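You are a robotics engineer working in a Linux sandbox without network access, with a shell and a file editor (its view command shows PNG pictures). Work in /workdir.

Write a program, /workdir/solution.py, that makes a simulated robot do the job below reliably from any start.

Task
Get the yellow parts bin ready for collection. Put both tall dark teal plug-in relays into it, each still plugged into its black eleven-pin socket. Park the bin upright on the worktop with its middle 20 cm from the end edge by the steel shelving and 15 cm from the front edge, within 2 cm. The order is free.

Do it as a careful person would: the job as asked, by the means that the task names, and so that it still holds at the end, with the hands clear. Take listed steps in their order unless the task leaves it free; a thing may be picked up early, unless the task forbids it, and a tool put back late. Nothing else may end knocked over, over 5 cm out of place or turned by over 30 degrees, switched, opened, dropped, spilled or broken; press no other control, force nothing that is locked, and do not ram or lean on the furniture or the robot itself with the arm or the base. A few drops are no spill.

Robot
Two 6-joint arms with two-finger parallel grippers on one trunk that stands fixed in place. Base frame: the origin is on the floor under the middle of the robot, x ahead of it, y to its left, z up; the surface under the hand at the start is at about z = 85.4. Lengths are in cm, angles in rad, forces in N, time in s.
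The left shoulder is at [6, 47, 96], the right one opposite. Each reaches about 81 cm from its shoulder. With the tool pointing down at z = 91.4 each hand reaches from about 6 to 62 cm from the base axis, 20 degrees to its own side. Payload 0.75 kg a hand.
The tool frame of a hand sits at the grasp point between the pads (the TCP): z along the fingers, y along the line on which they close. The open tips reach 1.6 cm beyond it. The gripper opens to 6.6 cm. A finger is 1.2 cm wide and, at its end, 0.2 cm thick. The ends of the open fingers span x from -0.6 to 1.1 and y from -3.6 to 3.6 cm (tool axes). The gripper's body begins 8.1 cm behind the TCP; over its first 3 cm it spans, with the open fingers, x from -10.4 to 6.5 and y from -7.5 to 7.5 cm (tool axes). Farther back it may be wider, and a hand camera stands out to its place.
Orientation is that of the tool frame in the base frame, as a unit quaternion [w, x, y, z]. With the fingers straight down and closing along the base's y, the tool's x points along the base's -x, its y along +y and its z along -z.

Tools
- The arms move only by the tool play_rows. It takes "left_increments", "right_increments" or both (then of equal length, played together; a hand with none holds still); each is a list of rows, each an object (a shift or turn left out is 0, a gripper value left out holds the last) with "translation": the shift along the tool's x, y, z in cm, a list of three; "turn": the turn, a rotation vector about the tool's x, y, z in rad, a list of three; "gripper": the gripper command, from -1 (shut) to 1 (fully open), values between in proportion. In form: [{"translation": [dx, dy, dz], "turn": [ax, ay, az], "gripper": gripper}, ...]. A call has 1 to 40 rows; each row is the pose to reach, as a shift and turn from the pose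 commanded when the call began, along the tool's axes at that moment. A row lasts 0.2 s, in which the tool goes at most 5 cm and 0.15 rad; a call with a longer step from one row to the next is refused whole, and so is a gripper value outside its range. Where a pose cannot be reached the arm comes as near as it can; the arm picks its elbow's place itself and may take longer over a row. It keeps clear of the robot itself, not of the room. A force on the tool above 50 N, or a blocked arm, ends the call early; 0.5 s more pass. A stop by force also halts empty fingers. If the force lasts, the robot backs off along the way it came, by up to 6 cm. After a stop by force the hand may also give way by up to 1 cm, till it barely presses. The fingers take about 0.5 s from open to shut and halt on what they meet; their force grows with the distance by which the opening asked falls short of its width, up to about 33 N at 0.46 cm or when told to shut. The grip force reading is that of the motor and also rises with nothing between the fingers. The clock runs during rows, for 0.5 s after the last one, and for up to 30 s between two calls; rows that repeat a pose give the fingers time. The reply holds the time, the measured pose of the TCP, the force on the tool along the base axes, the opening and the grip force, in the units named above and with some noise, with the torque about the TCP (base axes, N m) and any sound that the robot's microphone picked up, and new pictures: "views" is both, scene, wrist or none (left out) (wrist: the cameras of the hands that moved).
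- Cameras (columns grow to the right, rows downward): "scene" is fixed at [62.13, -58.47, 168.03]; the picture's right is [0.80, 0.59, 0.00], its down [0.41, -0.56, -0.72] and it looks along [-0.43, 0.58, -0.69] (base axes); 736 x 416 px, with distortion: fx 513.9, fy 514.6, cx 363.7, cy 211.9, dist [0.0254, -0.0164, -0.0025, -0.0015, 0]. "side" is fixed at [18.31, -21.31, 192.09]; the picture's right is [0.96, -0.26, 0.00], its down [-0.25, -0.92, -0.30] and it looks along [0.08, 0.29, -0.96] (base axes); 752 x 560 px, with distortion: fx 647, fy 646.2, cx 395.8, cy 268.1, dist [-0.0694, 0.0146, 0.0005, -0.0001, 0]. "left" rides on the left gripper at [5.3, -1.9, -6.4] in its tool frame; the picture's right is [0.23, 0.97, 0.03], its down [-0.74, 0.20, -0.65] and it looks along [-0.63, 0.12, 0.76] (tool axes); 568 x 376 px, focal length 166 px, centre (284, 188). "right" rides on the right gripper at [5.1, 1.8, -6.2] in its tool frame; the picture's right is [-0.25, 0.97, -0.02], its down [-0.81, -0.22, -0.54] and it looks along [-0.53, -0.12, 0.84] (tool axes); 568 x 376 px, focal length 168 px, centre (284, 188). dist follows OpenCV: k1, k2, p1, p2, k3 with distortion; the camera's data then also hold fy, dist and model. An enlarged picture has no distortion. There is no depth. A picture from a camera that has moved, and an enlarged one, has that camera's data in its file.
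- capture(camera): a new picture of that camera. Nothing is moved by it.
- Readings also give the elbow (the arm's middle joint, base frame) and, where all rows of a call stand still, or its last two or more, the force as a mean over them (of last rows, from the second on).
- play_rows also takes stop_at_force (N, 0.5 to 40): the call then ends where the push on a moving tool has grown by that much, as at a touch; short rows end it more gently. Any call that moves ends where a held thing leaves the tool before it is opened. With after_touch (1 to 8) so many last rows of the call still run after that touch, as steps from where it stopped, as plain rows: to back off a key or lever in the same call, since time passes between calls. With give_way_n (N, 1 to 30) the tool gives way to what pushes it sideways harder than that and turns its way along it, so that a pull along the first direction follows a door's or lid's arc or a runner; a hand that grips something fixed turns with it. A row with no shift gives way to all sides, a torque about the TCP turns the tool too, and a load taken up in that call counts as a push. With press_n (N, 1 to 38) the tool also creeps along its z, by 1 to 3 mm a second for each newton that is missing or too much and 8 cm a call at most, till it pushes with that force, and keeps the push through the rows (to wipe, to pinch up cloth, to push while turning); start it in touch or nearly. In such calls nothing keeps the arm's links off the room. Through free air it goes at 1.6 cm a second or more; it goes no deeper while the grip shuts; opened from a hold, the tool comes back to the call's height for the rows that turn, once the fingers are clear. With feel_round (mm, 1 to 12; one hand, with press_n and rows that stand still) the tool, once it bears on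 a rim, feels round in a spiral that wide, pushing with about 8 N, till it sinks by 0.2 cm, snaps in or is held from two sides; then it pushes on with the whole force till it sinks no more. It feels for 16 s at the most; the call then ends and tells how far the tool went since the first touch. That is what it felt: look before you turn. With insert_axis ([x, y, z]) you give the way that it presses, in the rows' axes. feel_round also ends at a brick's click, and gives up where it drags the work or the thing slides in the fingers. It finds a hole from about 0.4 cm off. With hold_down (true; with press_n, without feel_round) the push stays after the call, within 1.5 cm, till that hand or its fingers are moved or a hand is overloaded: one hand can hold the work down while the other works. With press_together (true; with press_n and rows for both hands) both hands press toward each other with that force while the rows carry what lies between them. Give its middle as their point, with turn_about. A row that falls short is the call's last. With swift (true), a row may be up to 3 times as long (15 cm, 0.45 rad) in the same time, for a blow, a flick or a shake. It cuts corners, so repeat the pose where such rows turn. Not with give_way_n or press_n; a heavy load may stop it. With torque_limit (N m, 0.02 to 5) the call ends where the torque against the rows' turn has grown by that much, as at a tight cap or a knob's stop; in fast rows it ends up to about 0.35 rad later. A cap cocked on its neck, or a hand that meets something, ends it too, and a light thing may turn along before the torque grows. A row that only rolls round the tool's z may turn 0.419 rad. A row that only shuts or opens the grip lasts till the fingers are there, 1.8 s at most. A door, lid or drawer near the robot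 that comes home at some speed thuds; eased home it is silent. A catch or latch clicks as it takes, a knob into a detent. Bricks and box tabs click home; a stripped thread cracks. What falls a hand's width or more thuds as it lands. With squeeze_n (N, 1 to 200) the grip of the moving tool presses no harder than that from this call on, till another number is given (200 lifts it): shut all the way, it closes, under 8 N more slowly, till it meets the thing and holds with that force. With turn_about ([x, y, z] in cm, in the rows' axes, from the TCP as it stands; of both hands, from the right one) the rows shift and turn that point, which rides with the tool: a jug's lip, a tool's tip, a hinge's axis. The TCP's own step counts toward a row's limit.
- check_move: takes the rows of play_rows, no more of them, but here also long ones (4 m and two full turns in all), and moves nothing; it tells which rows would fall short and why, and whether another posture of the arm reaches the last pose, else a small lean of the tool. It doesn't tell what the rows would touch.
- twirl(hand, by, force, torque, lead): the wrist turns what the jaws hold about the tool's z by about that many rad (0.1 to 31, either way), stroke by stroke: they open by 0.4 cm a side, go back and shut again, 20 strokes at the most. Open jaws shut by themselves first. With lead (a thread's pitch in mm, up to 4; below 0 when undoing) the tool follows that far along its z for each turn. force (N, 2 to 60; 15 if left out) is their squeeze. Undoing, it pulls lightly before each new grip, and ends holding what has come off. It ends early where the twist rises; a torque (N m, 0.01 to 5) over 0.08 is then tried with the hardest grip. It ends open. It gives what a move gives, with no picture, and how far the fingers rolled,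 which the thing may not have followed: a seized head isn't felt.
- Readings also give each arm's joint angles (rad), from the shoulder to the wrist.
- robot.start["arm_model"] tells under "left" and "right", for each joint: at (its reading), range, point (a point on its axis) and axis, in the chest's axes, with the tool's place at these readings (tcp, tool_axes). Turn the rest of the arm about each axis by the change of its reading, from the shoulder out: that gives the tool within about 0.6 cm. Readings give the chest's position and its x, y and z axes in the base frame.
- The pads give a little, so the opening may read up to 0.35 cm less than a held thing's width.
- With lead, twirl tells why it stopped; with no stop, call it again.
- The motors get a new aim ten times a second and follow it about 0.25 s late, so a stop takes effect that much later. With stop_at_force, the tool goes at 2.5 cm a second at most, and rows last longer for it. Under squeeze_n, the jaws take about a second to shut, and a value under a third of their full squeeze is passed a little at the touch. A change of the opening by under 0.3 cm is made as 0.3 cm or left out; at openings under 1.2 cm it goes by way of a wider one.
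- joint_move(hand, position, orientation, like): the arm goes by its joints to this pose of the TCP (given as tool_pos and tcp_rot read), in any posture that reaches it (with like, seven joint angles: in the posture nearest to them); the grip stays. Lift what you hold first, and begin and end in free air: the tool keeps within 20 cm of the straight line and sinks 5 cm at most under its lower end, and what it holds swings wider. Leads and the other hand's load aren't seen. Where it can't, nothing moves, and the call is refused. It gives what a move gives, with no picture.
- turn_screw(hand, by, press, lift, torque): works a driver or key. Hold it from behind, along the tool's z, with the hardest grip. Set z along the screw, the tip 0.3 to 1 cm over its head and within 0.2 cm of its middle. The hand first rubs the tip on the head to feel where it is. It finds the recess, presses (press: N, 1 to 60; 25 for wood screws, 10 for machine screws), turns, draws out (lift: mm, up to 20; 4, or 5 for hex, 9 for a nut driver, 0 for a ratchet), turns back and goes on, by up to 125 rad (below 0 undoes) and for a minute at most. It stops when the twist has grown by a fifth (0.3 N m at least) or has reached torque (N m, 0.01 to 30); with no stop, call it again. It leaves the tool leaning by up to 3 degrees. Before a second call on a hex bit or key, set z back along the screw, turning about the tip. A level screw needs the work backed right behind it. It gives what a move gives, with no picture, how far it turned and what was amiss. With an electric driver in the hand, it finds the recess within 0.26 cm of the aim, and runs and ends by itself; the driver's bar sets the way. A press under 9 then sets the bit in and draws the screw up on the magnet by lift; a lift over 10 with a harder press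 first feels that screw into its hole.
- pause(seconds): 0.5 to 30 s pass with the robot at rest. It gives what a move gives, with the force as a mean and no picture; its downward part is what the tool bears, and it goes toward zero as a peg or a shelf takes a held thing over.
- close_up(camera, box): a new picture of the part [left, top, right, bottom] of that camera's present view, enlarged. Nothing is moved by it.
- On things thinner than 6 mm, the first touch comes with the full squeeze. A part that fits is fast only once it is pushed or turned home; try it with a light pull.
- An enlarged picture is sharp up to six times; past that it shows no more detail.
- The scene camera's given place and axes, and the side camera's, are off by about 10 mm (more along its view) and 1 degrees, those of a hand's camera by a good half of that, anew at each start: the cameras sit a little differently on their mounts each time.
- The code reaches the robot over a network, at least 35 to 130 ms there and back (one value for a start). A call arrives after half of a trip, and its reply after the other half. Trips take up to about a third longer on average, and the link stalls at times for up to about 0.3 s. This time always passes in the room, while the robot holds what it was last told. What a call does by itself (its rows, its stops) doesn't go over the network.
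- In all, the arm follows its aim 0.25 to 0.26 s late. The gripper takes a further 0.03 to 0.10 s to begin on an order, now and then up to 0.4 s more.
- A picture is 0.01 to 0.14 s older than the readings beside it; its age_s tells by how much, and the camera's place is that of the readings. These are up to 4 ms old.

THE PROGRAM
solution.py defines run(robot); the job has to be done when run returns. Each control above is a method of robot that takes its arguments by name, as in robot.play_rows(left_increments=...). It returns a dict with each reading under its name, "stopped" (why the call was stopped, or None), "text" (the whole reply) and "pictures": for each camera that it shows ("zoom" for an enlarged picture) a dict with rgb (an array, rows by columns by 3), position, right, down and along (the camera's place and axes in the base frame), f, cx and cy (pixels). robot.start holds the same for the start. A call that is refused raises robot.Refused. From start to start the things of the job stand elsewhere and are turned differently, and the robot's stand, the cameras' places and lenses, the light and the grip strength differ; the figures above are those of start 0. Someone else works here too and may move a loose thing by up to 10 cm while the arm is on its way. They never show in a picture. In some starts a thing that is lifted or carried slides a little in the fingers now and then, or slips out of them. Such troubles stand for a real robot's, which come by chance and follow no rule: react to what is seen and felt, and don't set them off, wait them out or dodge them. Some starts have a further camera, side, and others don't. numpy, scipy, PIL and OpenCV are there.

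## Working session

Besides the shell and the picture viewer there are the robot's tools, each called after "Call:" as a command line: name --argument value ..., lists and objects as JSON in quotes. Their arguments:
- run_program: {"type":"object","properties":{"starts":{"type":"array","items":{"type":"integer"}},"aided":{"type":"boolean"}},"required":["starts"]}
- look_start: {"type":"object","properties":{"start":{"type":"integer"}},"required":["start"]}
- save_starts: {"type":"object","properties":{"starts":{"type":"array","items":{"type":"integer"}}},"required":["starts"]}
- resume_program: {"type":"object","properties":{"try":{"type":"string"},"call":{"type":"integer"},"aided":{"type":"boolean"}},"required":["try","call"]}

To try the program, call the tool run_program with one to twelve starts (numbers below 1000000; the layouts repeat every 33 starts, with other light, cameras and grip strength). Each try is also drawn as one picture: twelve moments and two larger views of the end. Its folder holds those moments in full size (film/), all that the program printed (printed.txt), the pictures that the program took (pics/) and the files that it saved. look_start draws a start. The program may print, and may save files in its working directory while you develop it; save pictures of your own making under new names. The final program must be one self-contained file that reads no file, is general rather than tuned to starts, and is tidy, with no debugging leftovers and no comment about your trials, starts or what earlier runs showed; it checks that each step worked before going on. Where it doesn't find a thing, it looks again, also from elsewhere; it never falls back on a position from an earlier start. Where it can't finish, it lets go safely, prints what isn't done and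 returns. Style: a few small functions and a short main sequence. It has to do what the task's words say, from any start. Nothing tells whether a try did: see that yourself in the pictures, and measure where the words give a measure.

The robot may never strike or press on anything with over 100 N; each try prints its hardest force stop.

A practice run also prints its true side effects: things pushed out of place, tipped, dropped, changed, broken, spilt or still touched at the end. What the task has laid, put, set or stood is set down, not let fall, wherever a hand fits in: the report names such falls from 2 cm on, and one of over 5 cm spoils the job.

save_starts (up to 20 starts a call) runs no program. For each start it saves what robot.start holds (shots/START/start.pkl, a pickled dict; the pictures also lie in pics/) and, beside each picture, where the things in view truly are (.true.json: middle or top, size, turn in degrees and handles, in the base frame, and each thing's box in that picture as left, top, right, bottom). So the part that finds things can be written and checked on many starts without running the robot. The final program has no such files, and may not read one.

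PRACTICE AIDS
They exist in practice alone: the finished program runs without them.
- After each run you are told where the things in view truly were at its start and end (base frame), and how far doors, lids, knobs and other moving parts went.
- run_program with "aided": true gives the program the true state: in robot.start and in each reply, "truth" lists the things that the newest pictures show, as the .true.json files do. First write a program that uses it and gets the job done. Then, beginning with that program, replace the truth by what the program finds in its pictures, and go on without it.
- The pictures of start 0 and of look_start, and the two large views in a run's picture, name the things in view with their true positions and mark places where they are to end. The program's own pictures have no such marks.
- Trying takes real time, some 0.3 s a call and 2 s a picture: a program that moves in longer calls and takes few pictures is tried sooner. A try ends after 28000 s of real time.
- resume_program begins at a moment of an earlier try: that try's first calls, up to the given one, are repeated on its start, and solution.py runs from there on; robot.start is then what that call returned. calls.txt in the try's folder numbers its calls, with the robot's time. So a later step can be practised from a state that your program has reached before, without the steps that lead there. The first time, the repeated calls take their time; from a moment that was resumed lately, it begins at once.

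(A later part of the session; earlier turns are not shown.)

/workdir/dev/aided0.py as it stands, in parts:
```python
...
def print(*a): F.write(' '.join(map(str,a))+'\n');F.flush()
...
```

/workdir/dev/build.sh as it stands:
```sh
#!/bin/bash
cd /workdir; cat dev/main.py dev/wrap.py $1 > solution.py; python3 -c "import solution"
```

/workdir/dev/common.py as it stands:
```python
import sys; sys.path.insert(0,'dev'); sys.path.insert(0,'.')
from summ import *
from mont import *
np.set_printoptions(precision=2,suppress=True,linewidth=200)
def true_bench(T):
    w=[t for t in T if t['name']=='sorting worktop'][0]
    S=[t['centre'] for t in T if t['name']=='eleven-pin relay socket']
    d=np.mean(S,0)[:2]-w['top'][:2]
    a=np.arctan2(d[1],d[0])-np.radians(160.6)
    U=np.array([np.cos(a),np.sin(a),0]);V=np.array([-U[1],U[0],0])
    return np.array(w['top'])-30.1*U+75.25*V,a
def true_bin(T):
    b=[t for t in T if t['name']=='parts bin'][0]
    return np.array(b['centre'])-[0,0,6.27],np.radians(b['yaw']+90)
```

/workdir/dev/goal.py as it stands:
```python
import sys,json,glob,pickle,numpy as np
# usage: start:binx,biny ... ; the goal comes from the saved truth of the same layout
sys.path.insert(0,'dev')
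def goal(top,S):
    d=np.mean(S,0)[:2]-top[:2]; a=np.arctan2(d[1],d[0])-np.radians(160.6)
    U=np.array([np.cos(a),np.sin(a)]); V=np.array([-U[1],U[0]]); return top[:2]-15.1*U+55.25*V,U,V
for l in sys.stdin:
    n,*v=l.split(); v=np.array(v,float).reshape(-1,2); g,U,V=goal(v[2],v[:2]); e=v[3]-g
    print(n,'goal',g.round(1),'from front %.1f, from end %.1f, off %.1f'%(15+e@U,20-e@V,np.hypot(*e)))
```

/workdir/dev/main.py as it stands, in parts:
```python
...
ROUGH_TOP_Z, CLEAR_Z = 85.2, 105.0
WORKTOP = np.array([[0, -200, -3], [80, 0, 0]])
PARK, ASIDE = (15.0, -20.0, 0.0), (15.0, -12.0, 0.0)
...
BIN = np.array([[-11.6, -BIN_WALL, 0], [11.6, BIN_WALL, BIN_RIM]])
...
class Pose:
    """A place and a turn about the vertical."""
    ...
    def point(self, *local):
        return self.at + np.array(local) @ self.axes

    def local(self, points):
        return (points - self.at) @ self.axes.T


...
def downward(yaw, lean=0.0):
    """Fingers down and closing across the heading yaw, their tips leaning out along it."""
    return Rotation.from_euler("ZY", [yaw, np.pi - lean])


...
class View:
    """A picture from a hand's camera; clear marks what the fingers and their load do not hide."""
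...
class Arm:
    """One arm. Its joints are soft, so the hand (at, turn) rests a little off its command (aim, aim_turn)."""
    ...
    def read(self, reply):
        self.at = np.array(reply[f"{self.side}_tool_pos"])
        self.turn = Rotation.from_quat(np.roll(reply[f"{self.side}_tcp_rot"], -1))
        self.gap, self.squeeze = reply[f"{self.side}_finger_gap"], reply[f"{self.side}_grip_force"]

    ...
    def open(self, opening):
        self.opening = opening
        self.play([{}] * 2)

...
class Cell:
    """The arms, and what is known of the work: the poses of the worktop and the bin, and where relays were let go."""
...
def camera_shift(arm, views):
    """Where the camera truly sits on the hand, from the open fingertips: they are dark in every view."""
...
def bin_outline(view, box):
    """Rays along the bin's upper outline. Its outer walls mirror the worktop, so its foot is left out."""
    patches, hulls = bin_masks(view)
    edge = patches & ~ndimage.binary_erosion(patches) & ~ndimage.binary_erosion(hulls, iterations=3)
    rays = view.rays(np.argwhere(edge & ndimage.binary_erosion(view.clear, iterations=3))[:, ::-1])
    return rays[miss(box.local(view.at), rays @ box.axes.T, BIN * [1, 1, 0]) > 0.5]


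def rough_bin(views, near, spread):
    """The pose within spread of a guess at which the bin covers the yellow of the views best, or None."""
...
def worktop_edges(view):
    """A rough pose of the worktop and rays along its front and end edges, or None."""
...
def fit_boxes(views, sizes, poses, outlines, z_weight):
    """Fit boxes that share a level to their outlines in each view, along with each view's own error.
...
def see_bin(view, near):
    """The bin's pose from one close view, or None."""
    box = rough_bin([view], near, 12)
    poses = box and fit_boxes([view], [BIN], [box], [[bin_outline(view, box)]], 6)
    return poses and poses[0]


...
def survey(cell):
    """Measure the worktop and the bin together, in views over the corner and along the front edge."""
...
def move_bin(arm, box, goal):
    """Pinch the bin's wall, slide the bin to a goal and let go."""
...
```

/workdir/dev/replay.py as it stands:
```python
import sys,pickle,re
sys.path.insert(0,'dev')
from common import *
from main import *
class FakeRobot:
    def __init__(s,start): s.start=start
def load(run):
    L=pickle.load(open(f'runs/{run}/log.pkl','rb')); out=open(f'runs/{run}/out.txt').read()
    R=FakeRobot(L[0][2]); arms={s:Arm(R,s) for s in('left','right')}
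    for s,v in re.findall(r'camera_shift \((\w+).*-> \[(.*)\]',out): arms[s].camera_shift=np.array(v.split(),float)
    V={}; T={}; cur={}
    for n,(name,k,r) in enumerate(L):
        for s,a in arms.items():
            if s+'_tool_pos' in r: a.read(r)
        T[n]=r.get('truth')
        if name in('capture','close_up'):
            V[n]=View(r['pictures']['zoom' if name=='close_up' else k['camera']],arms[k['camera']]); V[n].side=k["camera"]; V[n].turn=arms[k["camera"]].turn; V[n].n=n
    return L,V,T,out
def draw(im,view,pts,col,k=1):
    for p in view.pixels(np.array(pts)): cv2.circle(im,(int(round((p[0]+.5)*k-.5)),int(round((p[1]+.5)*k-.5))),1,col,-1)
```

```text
truly, parts that move: relay test button slides from 0 (shut) to 2 (open) mm: -0 at the start, -0 to -0 on the way, -0 at the end; relay armature slides from 0 (shut) to 2 (open) mm: -0 at the start, -0 to -0 on the way, -0 at the end; 0.1-30 s delay dial turns from -135 (shut) to 135 (open) degrees: 0 at the start, 0 to 0 on the way, 0 at the end; 10-180 s delay dial turns from -135 (shut) to 135 (open) degrees: -0 at the start, -0 to -0 on the way, -0 at the end; timer release catch turns from 0 (shut) to 16 (open) degrees: -0 at the start, -0 to -0 on the way, -0 at the end; timer release catch turns from 0 (shut) to 16 (open) degrees: -0 at the start, -0 to -0 on the way, -0 at the end; overload stop button slides from 0 (shut) to 2 (open) mm: -0 at the start, -0 to -0 on the way, -0 at the end; overload reset button slides from 0 (shut) to 2 (open) mm: -0 at the start, -0 to -0 on the way, -0 at the end

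start 219: the program ran to its end; ended at 355 s after 235 calls; force stops 0; side effects: none; picture: runs/015_start219/film.png
truly, at the start (base frame, cm): eleven-pin relay socket middle [39.4, -21.2, 86.5], turned -89.0 degrees; parts bin middle [47.7, 5.4, 91.6], turned -89.0 degrees; eleven-pin relay socket middle [39.4, -25.3, 86.5], turned -89.0 degrees; sorting worktop top [62.0, -30.6, 85.3], turned -89.0 degrees; relay test button middle [39.4, -21.7, 93.6], slid to -0.0 (shut 0.0, open 0.2); relay test button middle [39.4, -25.8, 93.6], slid to -0.0 (shut 0.0, open 0.2); teal plug-in relay middle [39.4, -21.2, 89.9], turned -89.0 degrees; teal plug-in relay middle [39.4, -25.3, 89.9], turned -89.0 degrees; eight-pin relay socket middle [38.8, -16.2, 86.5], turned -85.0 degrees; relay armature middle [46.7, -18.9, 86.9], slid to -0.0 (shut 0.0, open 0.2); overload relay middle [39.4, -32.6, 88.6], turned -88.0 degrees; miniature relay middle [48.0, -15.0, 86.4], turned -89.0 degrees; miniature relay middle [48.3, -11.8, 86.4], turned -95.0 degrees; eight-pin relay middle [49.4, -18.8, 87.1], turned -89.0 degrees; relay armature middle [47.4, -22.5, 86.9], slid to -0.0 (shut 0.0, open 0.2); eleven-pin relay middle [50.0, -22.4, 87.1], turned -87.0 degrees
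truly, at the end (base frame, cm): eleven-pin relay socket middle [50.2, 24.5, 86.9], turned 0.0 degrees; parts bin middle [45.6, 24.4, 91.6], turned -89.0 degrees; eleven-pin relay socket middle [41.1, 24.1, 86.9], turned 0.0 degrees; sorting worktop top [62.0, -30.6, 85.3], turned -89.0 degrees; relay test button middle [41.5, 24.1, 94.0], slid to -0.0 (shut 0.0, open 0.2); 10-180 s delay dial middle [36.7, -43.0, 90.6], turned to -0.0 degrees (shut -135.0, open 135.0); 0.1-30 s delay dial middle [45.8, -42.1, 97.9], turned to 0.0 degrees (shut -135.0, open 135.0); overload relay middle [39.4, -32.6, 88.6], turned -88.0 degrees; teal plug-in relay middle [41.0, 24.1, 90.3], turned -1.0 degrees; pneumatic timer middle [45.8, -42.1, 95.0], turned -84.0 degrees; timer release catch middle [34.6, -42.6, 87.2], turned to -0.0 degrees (shut 0.0, open 16.0); pneumatic timer middle [36.7, -43.0, 87.8], turned -101.0 degrees; relay test button middle [50.7, 24.4, 94.0], slid to -0.0 (shut 0.0, open 0.2); teal plug-in relay middle [50.2, 24.4, 90.3], turned 0.0 degrees; overload relay middle [46.6, -31.7, 88.6], turned -86.0 degrees; control relay middle [45.7, -42.1, 89.0], turned -84.0 degrees
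truly, parts that move: relay test button slides from 0 (shut) to 2 (open) mm: -0 at the start, -0 to -0 on the way, -0 at the end; relay armature slides from 0 (shut) to 2 (open) mm: -0 at the start, -0 to -0 on the way, -0 at the end; 10-180 s delay dial turns from -135 (shut) to 135 (open) degrees: -0 at the start, -0 to -0 on the way, -0 at the end; 0.1-30 s delay dial turns from -135 (shut) to 135 (open) degrees: 0 at the start, 0 to 0 on the way, 0 at the end; timer release catch turns from 0 (shut) to 16 (open) degrees: -0 at the start, -0 to -0 on the way, -0 at the end; overload stop button slides from 0 (shut) to 2 (open) mm: -0 at the start, -0 to -0 on the way, -0 at the end; timer release catch turns from 0 (shut) to 16 (open) degrees: -0 at the start, -0 to -0 on the way, -0 at the end; timer release catch turns from 0 (shut) to 16 (open) degrees: -0 at the start, -0 to -0 on the way, -0 at the end

start 223: the program ran to its end; ended at 258 s after 167 calls; force stops 0; side effects: none; picture: runs/015_start223/film.png
truly, at the start (base frame, cm): eleven-pin relay socket middle [33.0, -19.3, 86.9], turned -95.0 degrees; parts bin middle [46.2, 7.5, 91.9], turned -94.0 degrees; eleven-pin relay socket middle [32.6, -23.4, 86.9], turned -95.0 degrees; sorting worktop top [54.6, -30.9, 85.7], turned -94.0 degrees; relay test button middle [33.0, -19.8, 93.9], slid to -0.0 (shut 0.0, open 0.2); relay test button middle [32.6, -23.9, 93.9], slid to -0.0 (shut 0.0, open 0.2); teal plug-in relay middle [33.0, -19.3, 90.3], turned -95.0 degrees; teal plug-in relay middle [32.6, -23.4, 90.3], turned -95.0 degrees; eight-pin relay socket middle [32.9, -14.3, 86.9], turned -91.0 degrees; relay armature middle [40.5, -17.7, 87.2], slid to -0.0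 (shut 0.0, open 0.2); miniature relay middle [42.2, -14.0, 86.7], turned -94.0 degrees; miniature relay middle [42.8, -10.8, 86.7], turned -100.0 degrees; eight-pin relay middle [43.2, -17.9, 87.4], turned -94.0 degrees; relay armature middle [40.8, -21.4, 87.2], slid to -0.0 (shut 0.0, open 0.2); overload relay middle [31.9, -30.7, 89.0], turned -94.0 degrees; eleven-pin relay middle [43.5, -21.5, 87.4], turned -92.0 degrees
truly, at the end (base frame, cm): eleven-pin relay socket middle [48.4, 26.6, 87.3], turned 2.0 degrees; parts bin middle [43.3, 26.4, 91.9], turned -91.0 degrees; eleven-pin relay socket middle [39.4, 26.7, 87.3], turned 2.0 degrees; sorting worktop top [54.6, -30.9, 85.7], turned -94.0 degrees; 0.1-30 s delay dial middle [37.3, -40.7, 98.2], turned to 0.0 degrees (shut -135.0, open 135.0); overload reset button middle [32.2, -30.1, 92.3], slid to -0.0 (shut 0.0, open 0.2); overload stop button middle [32.2, -29.1, 92.3], slid to -0.0 (shut 0.0, open 0.2); timer release catch middle [35.2, -40.7, 94.8], turned to -0.0 degrees (shut 0.0, open 16.0); pneumatic timer middle [37.3, -40.7, 95.4], turned -89.0 degrees; 10-180 s delay dial middle [29.5, -39.0, 91.0], turned to -0.0 degrees (shut -135.0, open 135.0); overload relay middle [31.9, -30.7, 89.0], turned -94.0 degrees; pneumatic timer middle [29.5, -38.9, 88.2], turned -105.0 degrees; timer release catch middle [27.5, -38.4, 87.6], turned to -0.0 degrees (shut 0.0, open 16.0); relay test button middle [39.9, 26.7, 94.3], slid to -0.0 (shut 0.0, open 0.2); overload relay middle [39.2, -30.5, 89.0], turned -91.0 degrees; control relay middle [37.2, -40.7, 89.4], turned -89.0 degrees
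truly, parts that move: relay test button slides from 0 (shut) to 2 (open) mm: -0 at the start, -0 to -0 on the way, -0 at the end; relay armature slides from 0 (shut) to 2 (open) mm: -0 at the start, -0 to -0 on the way, -0 at the end; 0.1-30 s delay dial turns from -135 (shut) to 135 (open) degrees: 0 at the start, 0 to 0 on the way, 0 at the end; timer release catch turns from 0 (shut) to 16 (open) degrees: -0 at the start, -0 to -0 on the way, -0 at the end; 10-180 s delay dial turns from -135 (shut) to 135 (open) degrees: -0 at the start, -0 to -0 on the way, -0 at the end; timer release catch turns from 0 (shut) to 16 (open) degrees: -0 at the start, -0 to -0 on the way, -0 at the end; overload stop button slides from 0 (shut) to 2 (open) mm: -0 at the start, -0 to -0 on the way, -0 at the end; overload reset button slides from 0 (shut) to 2 (open) mm: -0 at the start, -0 to -0 on the way, -0 at the end

start 227: the program ran to its end; ended at 282 s after 184 calls; force stops 0; side effects: none; picture: runs/015_start227/film.png
truly, at the start (base frame, cm): eleven-pin relay socket middle [32.3, -17.9, 87.1], turned -93.0 degrees; parts bin middle [44.4, 6.9, 92.1], turned -93.0 degrees; eleven-pin relay socket middle [32.0, -22.0, 87.1], turned -93.0 degrees; sorting worktop top [54.2, -29.0, 85.9], turned -93.0 degrees; relay test button middle [32.3, -18.4, 94.1], slid to -0.0 (shut 0.0, open 0.2); relay test button middle [31.9, -22.5, 94.1], slid to -0.0 (shut 0.0, open 0.2); teal plug-in relay middle [32.3, -17.9, 90.5], turned -93.0 degrees; teal plug-in relay middle [32.0, -22.0, 90.5], turned -93.0 degrees; eight-pin relay socket middle [32.0, -12.9, 87.1], turned -89.0 degrees; relay armature middle [39.7, -16.1, 87.4], slid to -0.0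 (shut 0.0, open 0.2); miniature relay middle [41.3, -12.4, 86.9], turned -93.0 degrees; miniature relay middle [41.8, -9.2, 86.9], turned -99.0 degrees; eight-pin relay middle [42.4, -16.3, 87.6], turned -93.0 degrees; relay armature middle [40.2, -19.8, 87.4], slid to -0.0 (shut 0.0, open 0.2); overload relay middle [31.4, -29.3, 89.2], turned -92.0 degrees; eleven-pin relay middle [42.8, -19.9, 87.6], turned -91.0 degrees
truly, at the end (base frame, cm): eleven-pin relay socket middle [46.7, 27.9, 87.5], turned 1.0 degrees; parts bin middle [41.5, 27.7, 92.1], turned -92.0 degrees; eleven-pin relay socket middle [37.7, 28.0, 87.5], turned 0.0 degrees; sorting worktop top [54.2, -29.0, 85.9], turned -93.0 degrees; 0.1-30 s delay dial middle [37.1, -39.2, 98.4], turned to 0.0 degrees (shut -135.0, open 135.0); overload reset button middle [31.7, -28.7, 92.5], slid to -0.0 (shut 0.0, open 0.2); overload stop button middle [31.7, -27.7, 92.5], slid to -0.0 (shut 0.0, open 0.2); timer release catch middle [35.0, -39.3, 95.0], turned to -0.0 degrees (shut 0.0, open 16.0); pneumatic timer middle [37.1, -39.2, 95.6], turned -88.0 degrees; 10-180 s delay dial middle [27.3, -39.2, 91.2], turned to -0.0 degrees (shut -135.0, open 135.0); overload relay middle [31.4, -29.3, 89.2], turned -92.0 degrees; pneumatic timer middle [27.3, -39.2, 88.4], turned -94.0 degrees; timer release catch middle [25.2, -39.1, 87.8], turned to -0.0 degrees (shut 0.0, open 16.0); overload relay middle [38.7, -28.9, 89.2], turned -90.0 degrees; relay test button middle [38.2, 27.9, 94.5], slid to -0.0 (shut 0.0, open 0.2); control relay middle [37.0, -39.2, 89.6], turned -88.0 degrees
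truly, parts that move: relay test button slides from 0 (shut) to 2 (open) mm: -0 at the start, -0 to -0 on the way, -0 at the end; relay armature slides from 0 (shut) to 2 (open) mm: -0 at the start, -0 to -0 on the way, -0 at the end; 0.1-30 s delay dial turns from -135 (shut) to 135 (open) degrees: 0 at the start, 0 to 0 on the way, 0 at the end; timer release catch turns from 0 (shut) to 16 (open) degrees: -0 at the start, -0 to -0 on the way, -0 at the end; 10-180 s delay dial turns from -135 (shut) to 135 (open) degrees: -0 at the start, -0 to -0 on the way, -0 at the end; timer release catch turns from 0 (shut) to 16 (open) degrees: -0 at the start, -0 to -0 on the way, -0 at the end; timer release catch turns from 0 (shut) to 16 (open) degrees: -0 at the start, -0 to -0 on the way, -0 at the end; overload stop button slides from 0 (shut) to 2 (open) mm: -0 at the start, -0 to -0 on the way, -0 at the end

start 228: the program ran to its end; ended at 259 s after 163 calls; force stops 0; side effects: none; picture: runs/015_start228/film.png
truly, at the start (base frame, cm): eleven-pin relay socket middle [28.6, -22.5, 86.4], turned -93.0 degrees; parts bin middle [41.3, 6.5, 91.5], turned -92.0 degrees; eleven-pin relay socket middle [28.3, -26.6, 86.4], turned -93.0 degrees; sorting worktop top [50.5, -33.4, 85.2], turned -92.0 degrees; relay test button middle [28.5, -23.0, 93.5], slid to -0.0 (shut 0.0, open 0.2); relay test button middle [28.3, -27.1, 93.5], slid to -0.0 (shut 0.0, open 0.2); teal plug-in relay middle [28.6, -22.5, 89.8], turned -93.0 degrees; teal plug-in relay middle [28.3, -26.6, 89.8], turned -93.0 degrees; eight-pin relay socket middle [28.3, -17.5, 86.4], turned -89.0 degrees; miniature relay middle [38.0, -13.7, 86.3], turned -99.0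 degrees; miniature relay middle [37.5, -16.9, 86.3], turned -93.0 degrees; relay armature middle [36.0, -20.6, 86.7], slid to -0.0 (shut 0.0, open 0.2); overload stop button middle [28.1, -32.3, 91.8], slid to -0.0 (shut 0.0, open 0.2); eight-pin relay middle [38.7, -20.8, 86.9], turned -93.0 degrees; overload stop button middle [35.3, -31.9, 91.8], slid to -0.0 (shut 0.0, open 0.2); relay armature middle [36.5, -24.3, 86.7], slid to -0.0 (shut 0.0, open 0.2)
truly, at the end (base frame, cm): eleven-pin relay socket middle [41.8, 23.1, 86.8], turned -2.0 degrees; parts bin middle [37.2, 23.4, 91.5], turned -92.0 degrees; eleven-pin relay socket middle [32.7, 24.1, 86.8], turned -2.0 degrees; sorting worktop top [50.5, -33.4, 85.2], turned -92.0 degrees; overload stop button middle [28.1, -32.3, 91.8], slid to -0.0 (shut 0.0, open 0.2); 0.1-30 s delay dial middle [33.6, -43.8, 97.8], turned to 0.0 degrees (shut -135.0, open 135.0); overload stop button middle [35.3, -31.9, 91.8], slid to -0.0 (shut 0.0, open 0.2); timer release catch middle [31.5, -43.8, 94.3], turned to -0.0 degrees (shut 0.0, open 16.0); pneumatic timer middle [33.6, -43.8, 94.9], turned -88.0 degrees; overload relay middle [27.8, -33.9, 88.5], turned -92.0 degrees; 10-180 s delay dial middle [24.3, -44.1, 90.5], turned to -0.0 degrees (shut -135.0, open 135.0); overload relay middle [35.1, -33.5, 88.5], turned -90.0 degrees; overload stop button middle [42.5, -31.7, 91.8], slid to -0.0 (shut 0.0, open 0.2); pneumatic timer middle [24.3, -44.1, 87.7], turned -102.0 degrees; relay test button middle [33.2, 24.1, 93.9], slid to -0.0 (shut 0.0, open 0.2); timer release catch middle [22.3, -43.7, 87.1], turned to -0.0 degrees (shut 0.0, open 16.0)
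truly, parts that move: relay test button slides from 0 (shut) to 2 (open) mm: -0 at the start, -0 to -0 on the way, -0 at the end; relay armature slides from 0 (shut) to 2 (open) mm: -0 at the start, -0 to -0 on the way, -0 at the end; overload stop button slides from 0 (shut) to 2 (open) mm: -0 at the start, -0 to -0 on the way, -0 at the end; 0.1-30 s delay dial turns from -135 (shut) to 135 (open) degrees: 0 at the start, 0 to 0 on the way, 0 at the end; timer release catch turns from 0 (shut) to 16 (open) degrees: -0 at the start, -0 to -0 on the way, -0 at the end; 10-180 s delay dial turns from -135 (shut) to 135 (open) degrees: -0 at the start, -0 to -0 on the way, -0 at the end; overload reset button slides from 0 (shut) to 2 (open) mm: -0 at the start, -0 to -0 on the way, -0 at the end; right screw box flap turns from 0 (shut) to 112 (open) degrees: 112 at the start, 112 to 112 on the way, 112 at the end

start 230: the program ran to its end; ended at 196 s after 146 calls; force stops 0; side effects: none; picture: runs/015_start230/film.png
truly, at the start (base frame, cm): eleven-pin relay socket middle [32.5, -18.7, 85.8], turned -85.0 degrees; parts bin middle [38.2, 5.1, 90.9], turned -85.0 degrees; eleven-pin relay socket middle [32.8, -22.9, 85.8], turned -85.0 degrees; sorting worktop top [55.7, -26.8, 84.6], turned -85.0 degrees; relay test button middle [32.5, -19.2, 92.9], slid to -0.0 (shut 0.0, open 0.2); relay test button middle [32.8, -23.4, 92.9], slid to -0.0 (shut 0.0, open 0.2); teal plug-in relay middle [32.5, -18.7, 89.2], turned -85.0 degrees; teal plug-in relay middle [32.8, -22.9, 89.2], turned -85.0 degrees; eight-pin relay socket middle [31.6, -13.8, 85.8], turned -82.0 degrees; relay armature middle [39.7, -16.0, 86.1], slid to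 -0.0 (shut 0.0, open 0.2); miniature relay middle [40.8, -8.8, 85.7], turned -91.0 degrees; miniature relay middle [40.7, -12.0, 85.7], turned -85.0 degrees; eight-pin relay middle [42.3, -15.8, 86.3], turned -85.0 degrees; relay armature middle [40.6, -19.6, 86.1], slid to -0.0 (shut 0.0, open 0.2); eleven-pin relay middle [43.2, -19.3, 86.3], turned -83.0 degrees; relay armature middle [40.7, -23.3, 86.1], slid to -0.0 (shut 0.0, open 0.2)
truly, at the end (base frame, cm): eleven-pin relay socket middle [32.5, -18.7, 85.8], turned -85.0 degrees; parts bin middle [38.1, 27.7, 90.9], turned -81.0 degrees; eleven-pin relay socket middle [32.8, -22.9, 85.8], turned -85.0 degrees; sorting worktop top [55.7, -26.8, 84.6], turned -85.0 degrees; relay test button middle [32.8, -23.4, 92.9], slid to -0.0 (shut 0.0, open 0.2); 0.1-30 s delay dial middle [40.2, -39.2, 97.2], turned to 0.0 degrees (shut -135.0, open 135.0); relay test button middle [32.5, -19.2, 92.9], slid to -0.0 (shut 0.0, open 0.2); timer release catch middle [38.1, -39.6, 93.7], turned to -0.0 degrees (shut 0.0, open 16.0); 10-180 s delay dial middle [30.6, -40.1, 89.9], turned to -0.0 degrees (shut -135.0, open 135.0); teal plug-in relay middle [32.8, -22.9, 89.2], turned -85.0 degrees; pneumatic timer middle [40.2, -39.2, 94.3], turned -80.0 degrees; overload relay middle [33.2, -30.2, 87.9], turned -84.0 degrees; teal plug-in relay middle [32.5, -18.7, 89.2], turned -85.0 degrees; overload reset button middle [40.5, -28.2, 91.2], slid to -0.0 (shut 0.0, open 0.2); overload stop button middle [40.4, -27.2, 91.2], slid to -0.0 (shut 0.0, open 0.2); pneumatic timer middle [30.6, -40.1, 87.1], turned -87.0 degrees
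truly, parts that move: relay test button slides from 0 (shut) to 2 (open) mm: -0 at the start, -0 to -0 on the way, -0 at the end; relay armature slides from 0 (shut) to 2 (open) mm: -0 at the start, -0 to -0 on the way, -0 at the end; 0.1-30 s delay dial turns from -135 (shut) to 135 (open) degrees: 0 at the start, 0 to 0 on the way, 0 at the end; timer release catch turns from 0 (shut) to 16 (open) degrees: -0 at the start, -0 to -0 on the way, -0 at the end; 10-180 s delay dial turns from -135 (shut) to 135 (open) degrees: -0 at the start, -0 to -0 on the way, -0 at the end; overload stop button slides from 0 (shut) to 2 (open) mm: -0 at the start, -0 to -0 on the way, -0 at the end; timer release catch turns from 0 (shut) to 16 (open) degrees: -0 at the start, -0 to -0 on the way, -0 at the end; timer release catch turns from 0 (shut) to 16 (open) degrees: -0 at the start, -0 to -0 on the way, -0 at the end
Not done: parking the bin, putting in the first relay, putting in the second relay, leaving the loaded bin at its place (the bin is not at its place).
```

```bash
cd /workdir && python3 dev/goal.py <<'E'
201 31.5 -18.6 31.1 -22.8 53 -30.5 42.5 26.3
206 29.4 -28.6 29.1 -32.7 51.4 -39.4 38.4 16.6
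210 32.2 -23.1 32.4 -27.3 55.1 -31.8 36.6 23.0
212 37.1 -19 37.4 -23.2 60.3 -27.1 41.1 27.3
213 34.9 -23.6 35.1 -27.8 58 -31.8 38.6 21.8
214 29.2 -23 28.9 -27.2 51.2 -34 38.9 22.2
215 31.8 -21.9 31.9 -26 54.7 -30.6 37.2 23.9
219 39.4 -21.2 39.4 -25.3 62 -30.6 45.6 24.4
223 33 -19.3 32.6 -23.4 54.6 -30.9 43.3 26.4
227 32.3 -17.9 32 -22 54.2 -29 41.5 27.7
228 28.6 -22.5 28.3 -26.6 50.5 -33.4 37.2 23.4
230 32.5 -18.7 32.8 -22.9 55.7 -26.8 38.1 27.7
E
head -c 1500 runs/015_start230/calls.txt; ls runs/015_start230/pics | head -8; dev/build.sh
```

```text
201 goal [42.7 25.8] from front 14.8, from end 19.6, off 0.5
206 goal [38.4 16.4] from front 15.0, from end 19.8, off 0.2
210 goal [36.9 22.5] from front 14.7, from end 19.5, off 0.6
212 goal [40.6 26.7] from front 15.5, from end 19.4, off 0.8
213 goal [38.6 22.1] from front 15.0, from end 20.3, off 0.3
214 goal [38.5 21.9] from front 15.4, from end 19.6, off 0.5
215 goal [36.6 23.7] from front 15.6, from end 19.9, off 0.7
219 goal [45.6 24.3] from front 15.0, from end 19.9, off 0.1
223 goal [43.6 25.3] from front 14.6, from end 18.9, off 1.1
227 goal [41.9 26.9] from front 14.5, from end 19.3, off 0.9
228 goal [37.8 22.4] from front 14.4, from end 19.1, off 1.1
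230 goal [36. 27.] from front 17.1, from end 19.5, off 2.2
1 3.0 s play_rows
2 4.4 s play_rows
3 4.6 s capture
4 7.0 s play_rows
5 7.1 s capture
6 10.0 s play_rows
7 10.2 s capture
8 12.0 s play_rows
9 12.1 s capture
10 14.0 s play_rows
11 14.1 s capture
12 16.8 s play_rows
13 19.0 s play_rows
14 19.1 s capture
15 21.1 s play_rows
16 21.2 s capture
17 23.7 s play_rows
18 23.8 s capture
19 26.8 s play_rows
20 26.9 s capture
21 28.7 s play_rows
22 28.8 s capture
23 30.1 s play_rows
24 31.4 s play_rows
25 32.6 s play_rows
26 33.8 s play_rows
27 34.8 s play_rows
28 36.2 s play_rows
29 37.5 s play_rows
30 43.1 s play_rows
31 44.4 s play_rows
32 45.8 s play_rows
33 47.6 s play_rows
34 49.6 s play_rows
35 49.7 s capture
36 51.8 s play_rows
37 51.9 s capture
38 54.3 s play_rows
39 54.4 s capture
40 58.7 s play_rows
41 58.8 s capture
42 60.6 s play_rows
43 60.7 s capture
44 62.2 s play_rows
45 63.4 s play_rows
46 64.7 s play_rows
47 65.9 s play_rows
48 66.9 s play_rows
49 68.3 s play_rows
50 69.6 s play_rows
51 70.6 s play_rows
52 72.0 s play_rows
53 73.4 s play_rows
54 75.2 s play_rows
55 77.5 s play_rows
56 77.6 s capture
57 79.6 s play_rows
58 79.8 s capture
59 82.2 s play_rows
60 82.3 s capture
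61 86.7 s play_rows
62 86.8 s capture
63 88.6 s play_rows
64 88.7 s capture
65 90.1 s play_rows
66 91.3 s play_rows
67 92.5 s play_rows
68 93.7 s play_rows
69 94.8 s play_rows
70 96.2 s play_rows
71 97.4 s play_rows
72 98.4 s play_rows
73 99.7 s play_rows
74 101.1 s play_rows
75 102.9 s play_rows
76 105.2 s play_rows
77 105.3 s capture
78 107.3 s p000_left.json
000_left.png
000_right.json
000_right.png
000_scene.json
000_scene.png
000_side.json
000_side.png
```

Call:
run_program --starts '[230]' --aided true

```text
start 230: the program ran to its end; ended at 262 s after 166 calls; force stops 0; side effects: none; picture: runs/016_start230/film.png
truly, at the start (base frame, cm): eleven-pin relay socket middle [32.5, -18.7, 85.8], turned -85.0 degrees; parts bin middle [38.2, 5.1, 90.9], turned -85.0 degrees; eleven-pin relay socket middle [32.8, -22.9, 85.8], turned -85.0 degrees; sorting worktop top [55.7, -26.8, 84.6], turned -85.0 degrees; relay test button middle [32.5, -19.2, 92.9], slid to -0.0 (shut 0.0, open 0.2); relay test button middle [32.8, -23.4, 92.9], slid to -0.0 (shut 0.0, open 0.2); teal plug-in relay middle [32.5, -18.7, 89.2], turned -85.0 degrees; teal plug-in relay middle [32.8, -22.9, 89.2], turned -85.0 degrees; eight-pin relay socket middle [31.6, -13.8, 85.8], turned -82.0 degrees; relay armature middle [39.7, -16.0, 86.1], slid to -0.0 (shut 0.0, open 0.2); miniature relay middle [40.8, -8.8, 85.7], turned -91.0 degrees; miniature relay middle [40.7, -12.0, 85.7], turned -85.0 degrees; eight-pin relay middle [42.3, -15.8, 86.3], turned -85.0 degrees; relay armature middle [40.6, -19.6, 86.1], slid to -0.0 (shut 0.0, open 0.2); eleven-pin relay middle [43.2, -19.3, 86.3], turned -83.0 degrees; relay armature middle [40.7, -23.3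, 86.1], slid to -0.0 (shut 0.0, open 0.2)
truly, at the end (base frame, cm): eleven-pin relay socket middle [39.8, 27.3, 86.2], turned 4.0 degrees; parts bin middle [35.5, 27.5, 90.9], turned -86.0 degrees; eleven-pin relay socket middle [30.4, 27.2, 86.2], turned 2.0 degrees; sorting worktop top [55.7, -26.8, 84.6], turned -85.0 degrees; 0.1-30 s delay dial middle [40.2, -39.2, 97.2], turned to 0.0 degrees (shut -135.0, open 135.0); timer release catch middle [38.1, -39.6, 93.7], turned to -0.0 degrees (shut 0.0, open 16.0); 10-180 s delay dial middle [30.6, -40.1, 89.9], turned to -0.0 degrees (shut -135.0, open 135.0); pneumatic timer middle [40.2, -39.2, 94.3], turned -80.0 degrees; overload relay middle [33.2, -30.2, 87.9], turned -84.0 degrees; relay test button middle [30.9, 27.3, 93.2], slid to -0.0 (shut 0.0, open 0.2); pneumatic timer middle [30.6, -40.1, 87.1], turned -87.0 degrees; timer release catch middle [28.5, -40.2, 86.5], turned to -0.0 degrees (shut 0.0, open 16.0); teal plug-in relay middle [30.4, 27.2, 89.6], turned 2.0 degrees; overload relay middle [40.4, -28.8, 87.9], turned -82.0 degrees; relay test button middle [40.3, 27.3, 93.2], slid to -0.0 (shut 0.0, open 0.2); control relay middle [40.0, -39.2, 88.3], turned -80.0 degrees
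truly, parts that move: relay test button slides from 0 (shut) to 2 (open) mm: -0 at the start, -0 to -0 on the way, -0 at the end; relay armature slides from 0 (shut) to 2 (open) mm: -0 at the start, -0 to -0 on the way, -0 at the end; 0.1-30 s delay dial turns from -135 (shut) to 135 (open) degrees: 0 at the start, 0 to 0 on the way, 0 at the end; timer release catch turns from 0 (shut) to 16 (open) degrees: -0 at the start, -0 to -0 on the way, -0 at the end; 10-180 s delay dial turns from -135 (shut) to 135 (open) degrees: -0 at the start, -0 to -0 on the way, -0 at the end; overload stop button slides from 0 (shut) to 2 (open) mm: -0 at the start, -0 to -0 on the way, -0 at the end; timer release catch turns from 0 (shut) to 16 (open) degrees: -0 at the start, -0 to -0 on the way, -0 at the end; timer release catch turns from 0 (shut) to 16 (open) degrees: -0 at the start, -0 to -0 on the way, -0 at the end
```

```bash
cd /workdir && ls runs/015_start230/pics | grep png | tr '\n' ' '; cat runs/015_start230/pics/010_left.json; ls runs/015_start230/film; sed -n 1,75p runs/016_start230/out.txt | sed -E "s/\('elev[^)]*\)//g; s/ +/ /g" | cut -c1-110 | sed -n 16,75p
```

```text
000_left.png 000_right.png 000_scene.png 000_side.png 003_left.png 006_left.png 008_right.png 010_right.png 013_left.png 017_left.png 019_left.png 021_left.png 024_left.png 026_left.png 042_left.png 044_left.png 046_left.png 049_left.png 051_left.png 067_left.png 069_left.png 071_left.png 074_left.png 076_left.png 092_left.png 094_left.png 096_left.png 099_left.png 101_left.png 116_left.png 118_left.png 121_left.png 123_left.png 125_left.png 140_left.png 143_left.png 145_left.png 147_left.png 150_left.png 164_left.png 166_left.png 169_left.png 00_0s.png
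01_12s.png
02_33s.png
03_50s.png
04_65s.png
05_87s.png
06_98s.png
07_121s.png
08_138s.png
09_154s.png
10_182s.png
11_196s.png
* see_bin (V20) -> <36.9 6.4 84.6 0d>
 21 28.9 l [37.13, 13.62, 100.75] gap 6.59 0.1 Fz 5.4
* see_bin (V22) -> <36.5 6.1 84.6 0d>
 23 30.4 l [36.9, 13.47, 99.56] gap 6.59 0.0 Fz 4.8
 24 31.6 l [36.68, 13.46, 98.0] gap 6.59 0.1 Fz 4.4
 25 32.9 l [36.58, 13.34, 97.01] gap 6.59 0.1 Fz 4.6
 26 34.1 l [36.5, 13.38, 96.06] gap 6.59 0.1 Fz 4.9
 27 35.6 l [36.46, 13.4, 95.89] gap 0.27 26.3 Fz 4.9
 T ('part', [38.1, 5.4, 90.9], -85.0, 0)
* close_in (left) -> <36.5 6.1 84.6 0d>
 28 36.8 l [36.31, 13.62, 96.34] gap 0.27 26.0 Fz -9.9
 T ('part', [37.9, 5.7, 91.1], -86.0, 1)
 29 42.2 l [33.52, 34.9, 96.73] gap 0.27 25.6 Fz -1.4
 T ('part', [35.4, 27.5, 91.4], -86.0, 3)
 30 43.4 l [33.6, 35.02, 96.04] gap 0.27 26.0 Fz 2.4
 T ('part', [35.5, 27.5, 91.0], -86.0, 1)
 31 44.9 l [33.7, 34.98, 96.02] gap 6.59 0.1 Fz 0.6
 T ('part', [35.5, 27.5, 90.9], -86.0, 0)
 32 46.5 l [33.38, 35.13, 104.1] gap 6.59 0.0 Fz -8.3
 33 48.5 l [24.04, 37.67, 111.44] gap 6.59 0.0 Fz 4.8
 35 50.7 l [25.1, 25.2, 111.74] gap 6.59 0.0 Fz -9.2
 37 53.2 l [27.25, 8.18, 111.95] gap 6.59 0.1 Fz -15.2
* survey () -> (<19.2 46.5 84.4 6d>, <35.8 28.2 84.4 5d>)
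 39 57.0 l [24.33, 30.8, 112.17] gap 6.59 0.1 Fz 8.5
 40 59.5 r [35.96, -20.73, 110.06] gap 6.59 0.1 Fz -10.6
* see_relays (V41) -> (<33.1 -18.9 90.9 93d>, <33.3 -23.0 90.8 93d>)
* find_relay () -> <33.1 -18.9 90.9 93d>
 42 65.0 r [33.32, -18.93, 103.52] gap 6.59 0.2 Fz 4.4
* see_relays (V43) -> (<33.0 -19.0 90.8 94d>, <33.2 -23.1 90.7 93d>)
 44 67.5 r [33.15, -19.07, 97.4] gap 6.59 0.0 Fz 7.4
* see_relays (V45) -> (<33.0 -23.0 90.6 94d>, <32.8 -18.9 90.6 93d>)
 46 69.5 r [33.15, -19.08, 95.88] gap 6.59 0.2 Fz 7.4
 47 70.8 r [33.06, -18.91, 94.34] gap 6.59 0.0 Fz 6.7
 48 72.0 r [32.86, -18.79, 92.84] gap 6.59 0.0 Fz 7.2
 49 73.2 r [32.82, -18.85, 91.27] gap 6.59 0.0 Fz 6.0
 50 74.2 r [32.75, -18.87, 90.57] gap 6.59 0.2 Fz 6.3
 51 76.0 r [32.62, -18.9, 90.46] gap 3.38 25.8 Fz 5.5
 T 
* close_in (right) -> <32.8 -18.9 90.6 93d>
 52 77.6 r [32.34, -19.06, 95.47] gap 3.38 25.9 Fz -11.9
 T 
* relay_has_slid (right) -> False
 54 81.0 r [35.17, -0.47, 96.75] gap 3.38 26.2 Fz -10.5
 T 
 55 82.3 r [35.12, -0.16, 95.84] gap 3.38 25.7 Fz 4.9
 T 
 56 83.5 r [34.93, -0.07, 94.12] gap 3.38 25.8 Fz 5.5
 T 
 57 84.5 r [34.89, -0.12, 93.98] gap 3.38 26.2 Fz 4.2
 T 
 58 87.1 r [34.93, -0.11, 91.47] gap 3.38 26.1 Fz 4.7 press_n insert_axis
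 T 
 59 89.7 r [34.93, -0.13, 90.41] gap 3.38 25.9 Fz 4.1 press_n insert_axis
 T 
 60 92.3 r [34.94, -0.14, 90.4] gap 3.38 26.0 Fz 18.2 press_n insert_axis
 61 94.4 r [34.92, -0.14, 90.4] gap 5.0 0.0 Fz -2.9
 62 95.8 r [34.78, -0.34, 94.6] gap 5.0 0.1 Fz -8.4
 63 97.6 r [33.31, -2.57, 101.87] gap 6.59 0.1 Fz -9.9
* move_relay () -> True
* hand_over () -> <35.0 -0.2 90.9 96d>cat: runs/015_start230/pics/010_left.json: No such file or directory
```

View /workdir/runs/015_start230/film.png

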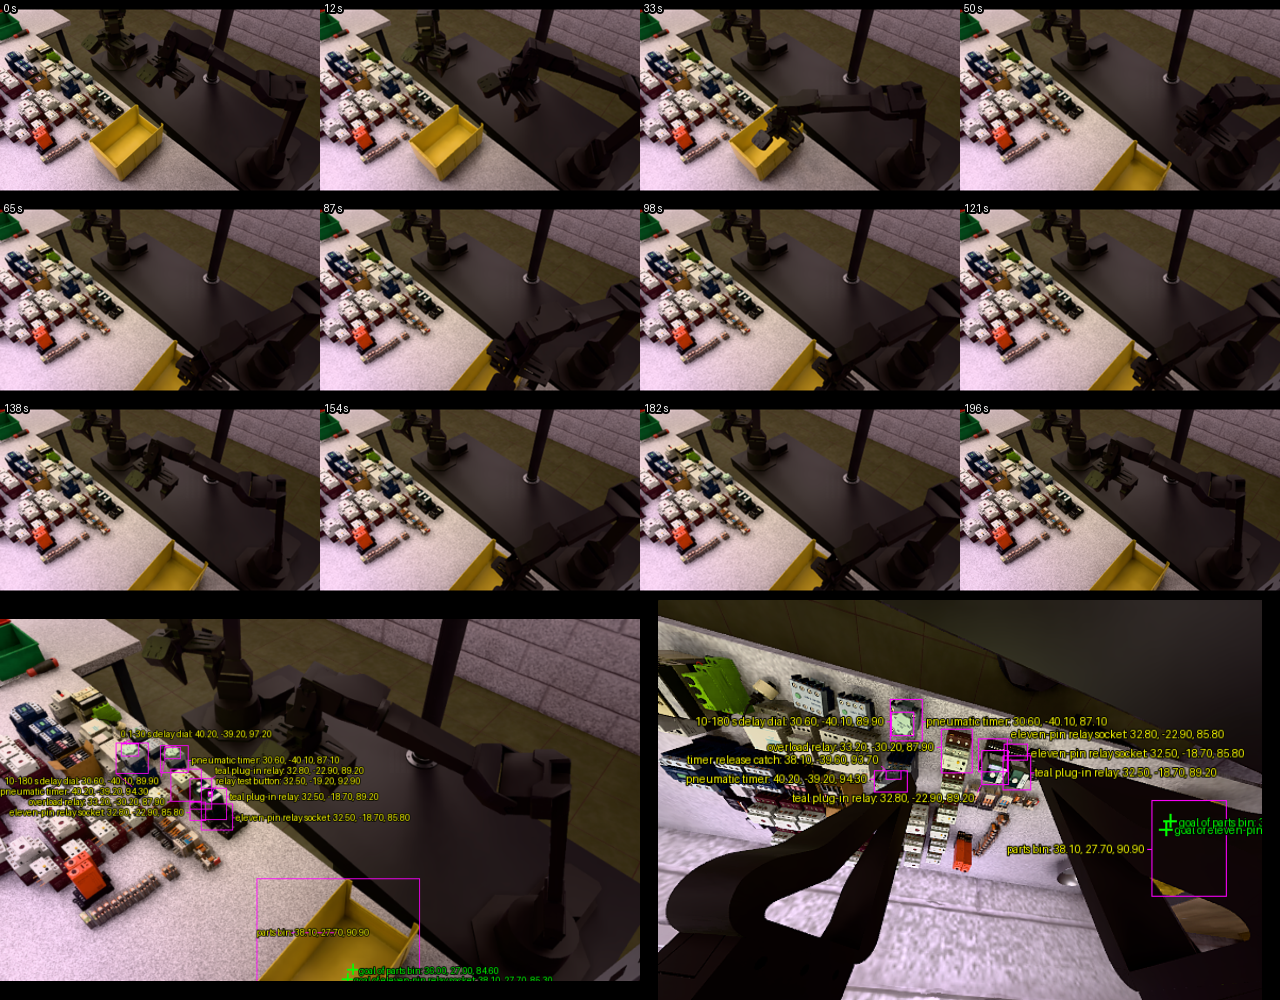

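```bash
cd /workdir && cat runs/015_start230/pics/042_left.json; echo; head -16 runs/016_start230/out.txt | grep '^\*'; cat > dev/t44.py <<'E'
import sys,json,glob
sys.path.insert(0,'dev')
from replay import *
from PIL import Image
L,V,T,out=load('016_start230'); R=FakeRobot(L[0][2]); arm=Arm(R,'left')
p0=L[0][2]['pictures']['left']; A0=np.array([p0[k] for k in('right','down','along')]); Cax=arm.turn.inv().apply(A0); Cat=arm.turn.inv().apply(np.array(p0['position'])-arm.at)
def view(n):
    p=json.load(open(f'runs/015_start230/pics/{n:03d}_left.json')); p['rgb']=np.array(Image.open(f'runs/015_start230/pics/{n:03d}_left.png').convert('RGB'))
    A=np.array([p[k] for k in('right','down','along')]); arm.turn=Rotation.align_vectors(A,Cax)[0]; arm.at=np.array(p['position'])-arm.turn.apply(Cat)
    return View(p,arm)
F=lambda x:x and '<%.1f %.1f %.1f %.1fd>'%(*x.at,np.degrees(x.yaw))
if __name__=='__main__':
  vs=[arm.first_view,view(3),view(6)]; arm.camera_shift=camera_shift(arm,vs); print(arm.camera_shift)
  worktop=worktop_edges(view(13))[0]
  for ns,close in(((17,19,21),(24,26)),((42,44,46),(49,51)),((67,69,71),(74,76)),((92,94,96),(99,101)),((116,118,121),(123,125)),((140,143,145),(147,150)),((164,166,169),())):
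    views=[view(n) for n in ns]; edges=[worktop_edges(v) for v in views]
    box = rough_bin(views, Pose(worktop.point(20, -30, 0), worktop.yaw), 22)
    outlines = [[e[1] if e else np.empty((0, 3)) for e in edges], [bin_outline(v, box) for v in views]]
    worktop,box = fit_boxes(views, (WORKTOP, BIN), (worktop, box), outlines, 1.2)
    print(ns,F(worktop),F(box),'off',worktop.local(box.at)[:2]-PARK[:2],[F(e and e[0]) for e in edges],'\n     close',[F(see_bin(view(n),box)) for n in close])
E
python3 dev/t44.py
```

```text
{"position": [19.11, 37.16, 118.07], "right": [-0.2622, 0.9636, -0.0532], "down": [0.7343, 0.2349, 0.6368], "along": [0.6261, 0.1279, -0.7691], "f": 171.8, "cx": 284.0, "cy": 188.0, "age_s": 0.041}
* camera_shift (left) -> [-0.23  0.34  0.48]
* camera_shift (right) -> [-0.06 -0.06  0.48]
* survey () -> (<18.9 46.2 84.6 7d>, <39.0 6.4 84.6 7d>)
* see_bin (V20) -> <36.9 6.4 84.6 0d>
[-0.31  0.33  0.52]
(17, 19, 21) <18.9 46.5 84.6 6.6d> <39.2 6.5 84.6 6.8d> off [  0.5  -22.01] ['<18.1 46.6 85.2 1.3d>', '<19.5 47.4 85.2 0.8d>', '<21.6 49.2 85.2 0.1d>'] 
     close ['<37.0 6.4 84.5 0.3d>', '<36.6 6.1 84.5 0.4d>']
(42, 44, 46) <19.5 46.1 84.5 6.4d> <38.5 29.1 84.5 10.8d> off [2.02 1.02] ['<18.2 46.6 85.2 1.6d>', '<19.7 47.6 85.2 0.9d>', None] 
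     close ['<36.4 28.9 84.5 5.5d>', '<35.9 28.6 84.5 5.5d>']
(67, 69, 71) <19.8 46.3 84.5 5.4d> <39.2 28.4 84.5 10.4d> off [2.64 0.33] [None, '<19.7 47.6 85.2 1.1d>', '<21.6 49.6 85.2 0.7d>'] 
     close ['<37.2 28.2 84.5 5.3d>', '<36.7 27.9 84.5 5.5d>']
(92, 94, 96) <19.8 46.3 84.5 5.3d> <39.3 28.2 84.5 9.3d> off [2.72 0.22] [None, '<19.7 47.6 85.2 1.0d>', '<21.6 49.6 85.2 0.7d>'] 
     close ['<37.3 28.1 84.5 4.1d>', '<36.7 27.8 84.5 4.4d>']
(116, 118, 121) <19.8 46.2 84.5 5.3d> <39.2 28.1 84.5 9.4d> off [2.63 0.15] [None, '<19.7 47.6 85.2 1.0d>', '<21.6 49.6 85.2 0.6d>'] 
     close ['<37.2 28.0 84.5 4.3d>', '<36.6 27.7 84.5 4.5d>']
(140, 143, 145) <19.6 46.3 84.5 5.7d> <39.2 28.1 84.5 9.5d> off [ 2.74 -0.14] ['<18.1 46.3 85.2 2.9d>', '<19.7 47.6 85.2 1.0d>', '<21.6 49.6 85.2 0.7d>'] 
     close ['<37.2 27.9 84.5 4.1d>', '<36.7 27.6 84.5 4.3d>']
(164, 166, 169) <19.6 46.4 84.5 5.7d> <38.7 28.5 84.5 9.6d> off [2.29 0.34] ['<18.1 46.4 85.2 2.2d>', '<19.7 47.6 85.2 0.9d>', '<21.6 49.6 85.2 0.6d>'] 
     close []
```

```bash
cd /workdir && cat > dev/x_resume.py <<'E'

def _run(robot):
    now = robot.start
    robot.start = _pk.load(open('/workdir/runs/016_start230/log.pkl', 'rb'))[0][2]
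    cell = Cell(robot)
    for a in (cell.left, cell.right):
        a.read(robot.pause(seconds=0.5)); a.aim, a.aim_turn = a.at, a.turn
    cell.left.camera_shift = np.array([-0.31, 0.33, 0.52])
    cell.worktop = Pose([19.5, 46.1, 84.5], np.radians(6.4))
    cell.left.aim, cell.left.aim_turn = cell.worktop.point(4, -39, 27), downward(cell.worktop.yaw)
    cell.right.aim, cell.right.aim_turn = np.array([24, -31, ROUGH_TOP_Z + 27]), downward(0.5)
    for _ in range(2):
        survey(cell)
        move_bin(cell.left, cell.bin, Pose(cell.worktop.point(*PARK), cell.worktop.yaw))
E
python3 - <<'E'
import pickle,base64,zlib
s=pickle.load(open('/workdir/runs/016_start230/log.pkl','rb'))[0][2]
import numpy as np
s=dict(s); s.pop('truth',None); s['pictures']={k:dict(v,rgb=np.zeros_like(v['rgb'])) for k,v in s['pictures'].items() if k in('left','right')}
b=base64.b64encode(zlib.compress(pickle.dumps(s))).decode()
t=open('/workdir/dev/x_resume.py').read().replace("_pk.load(open('/workdir/runs/016_start230/log.pkl', 'rb'))[0][2]","_pk.loads(__import__('zlib').decompress(__import__('base64').b64decode('%s')))"%b)
open('/workdir/dev/x_resume.py','w').write(t)
E
dev/build.sh dev/x_resume.py
```

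```text
(no output)
```

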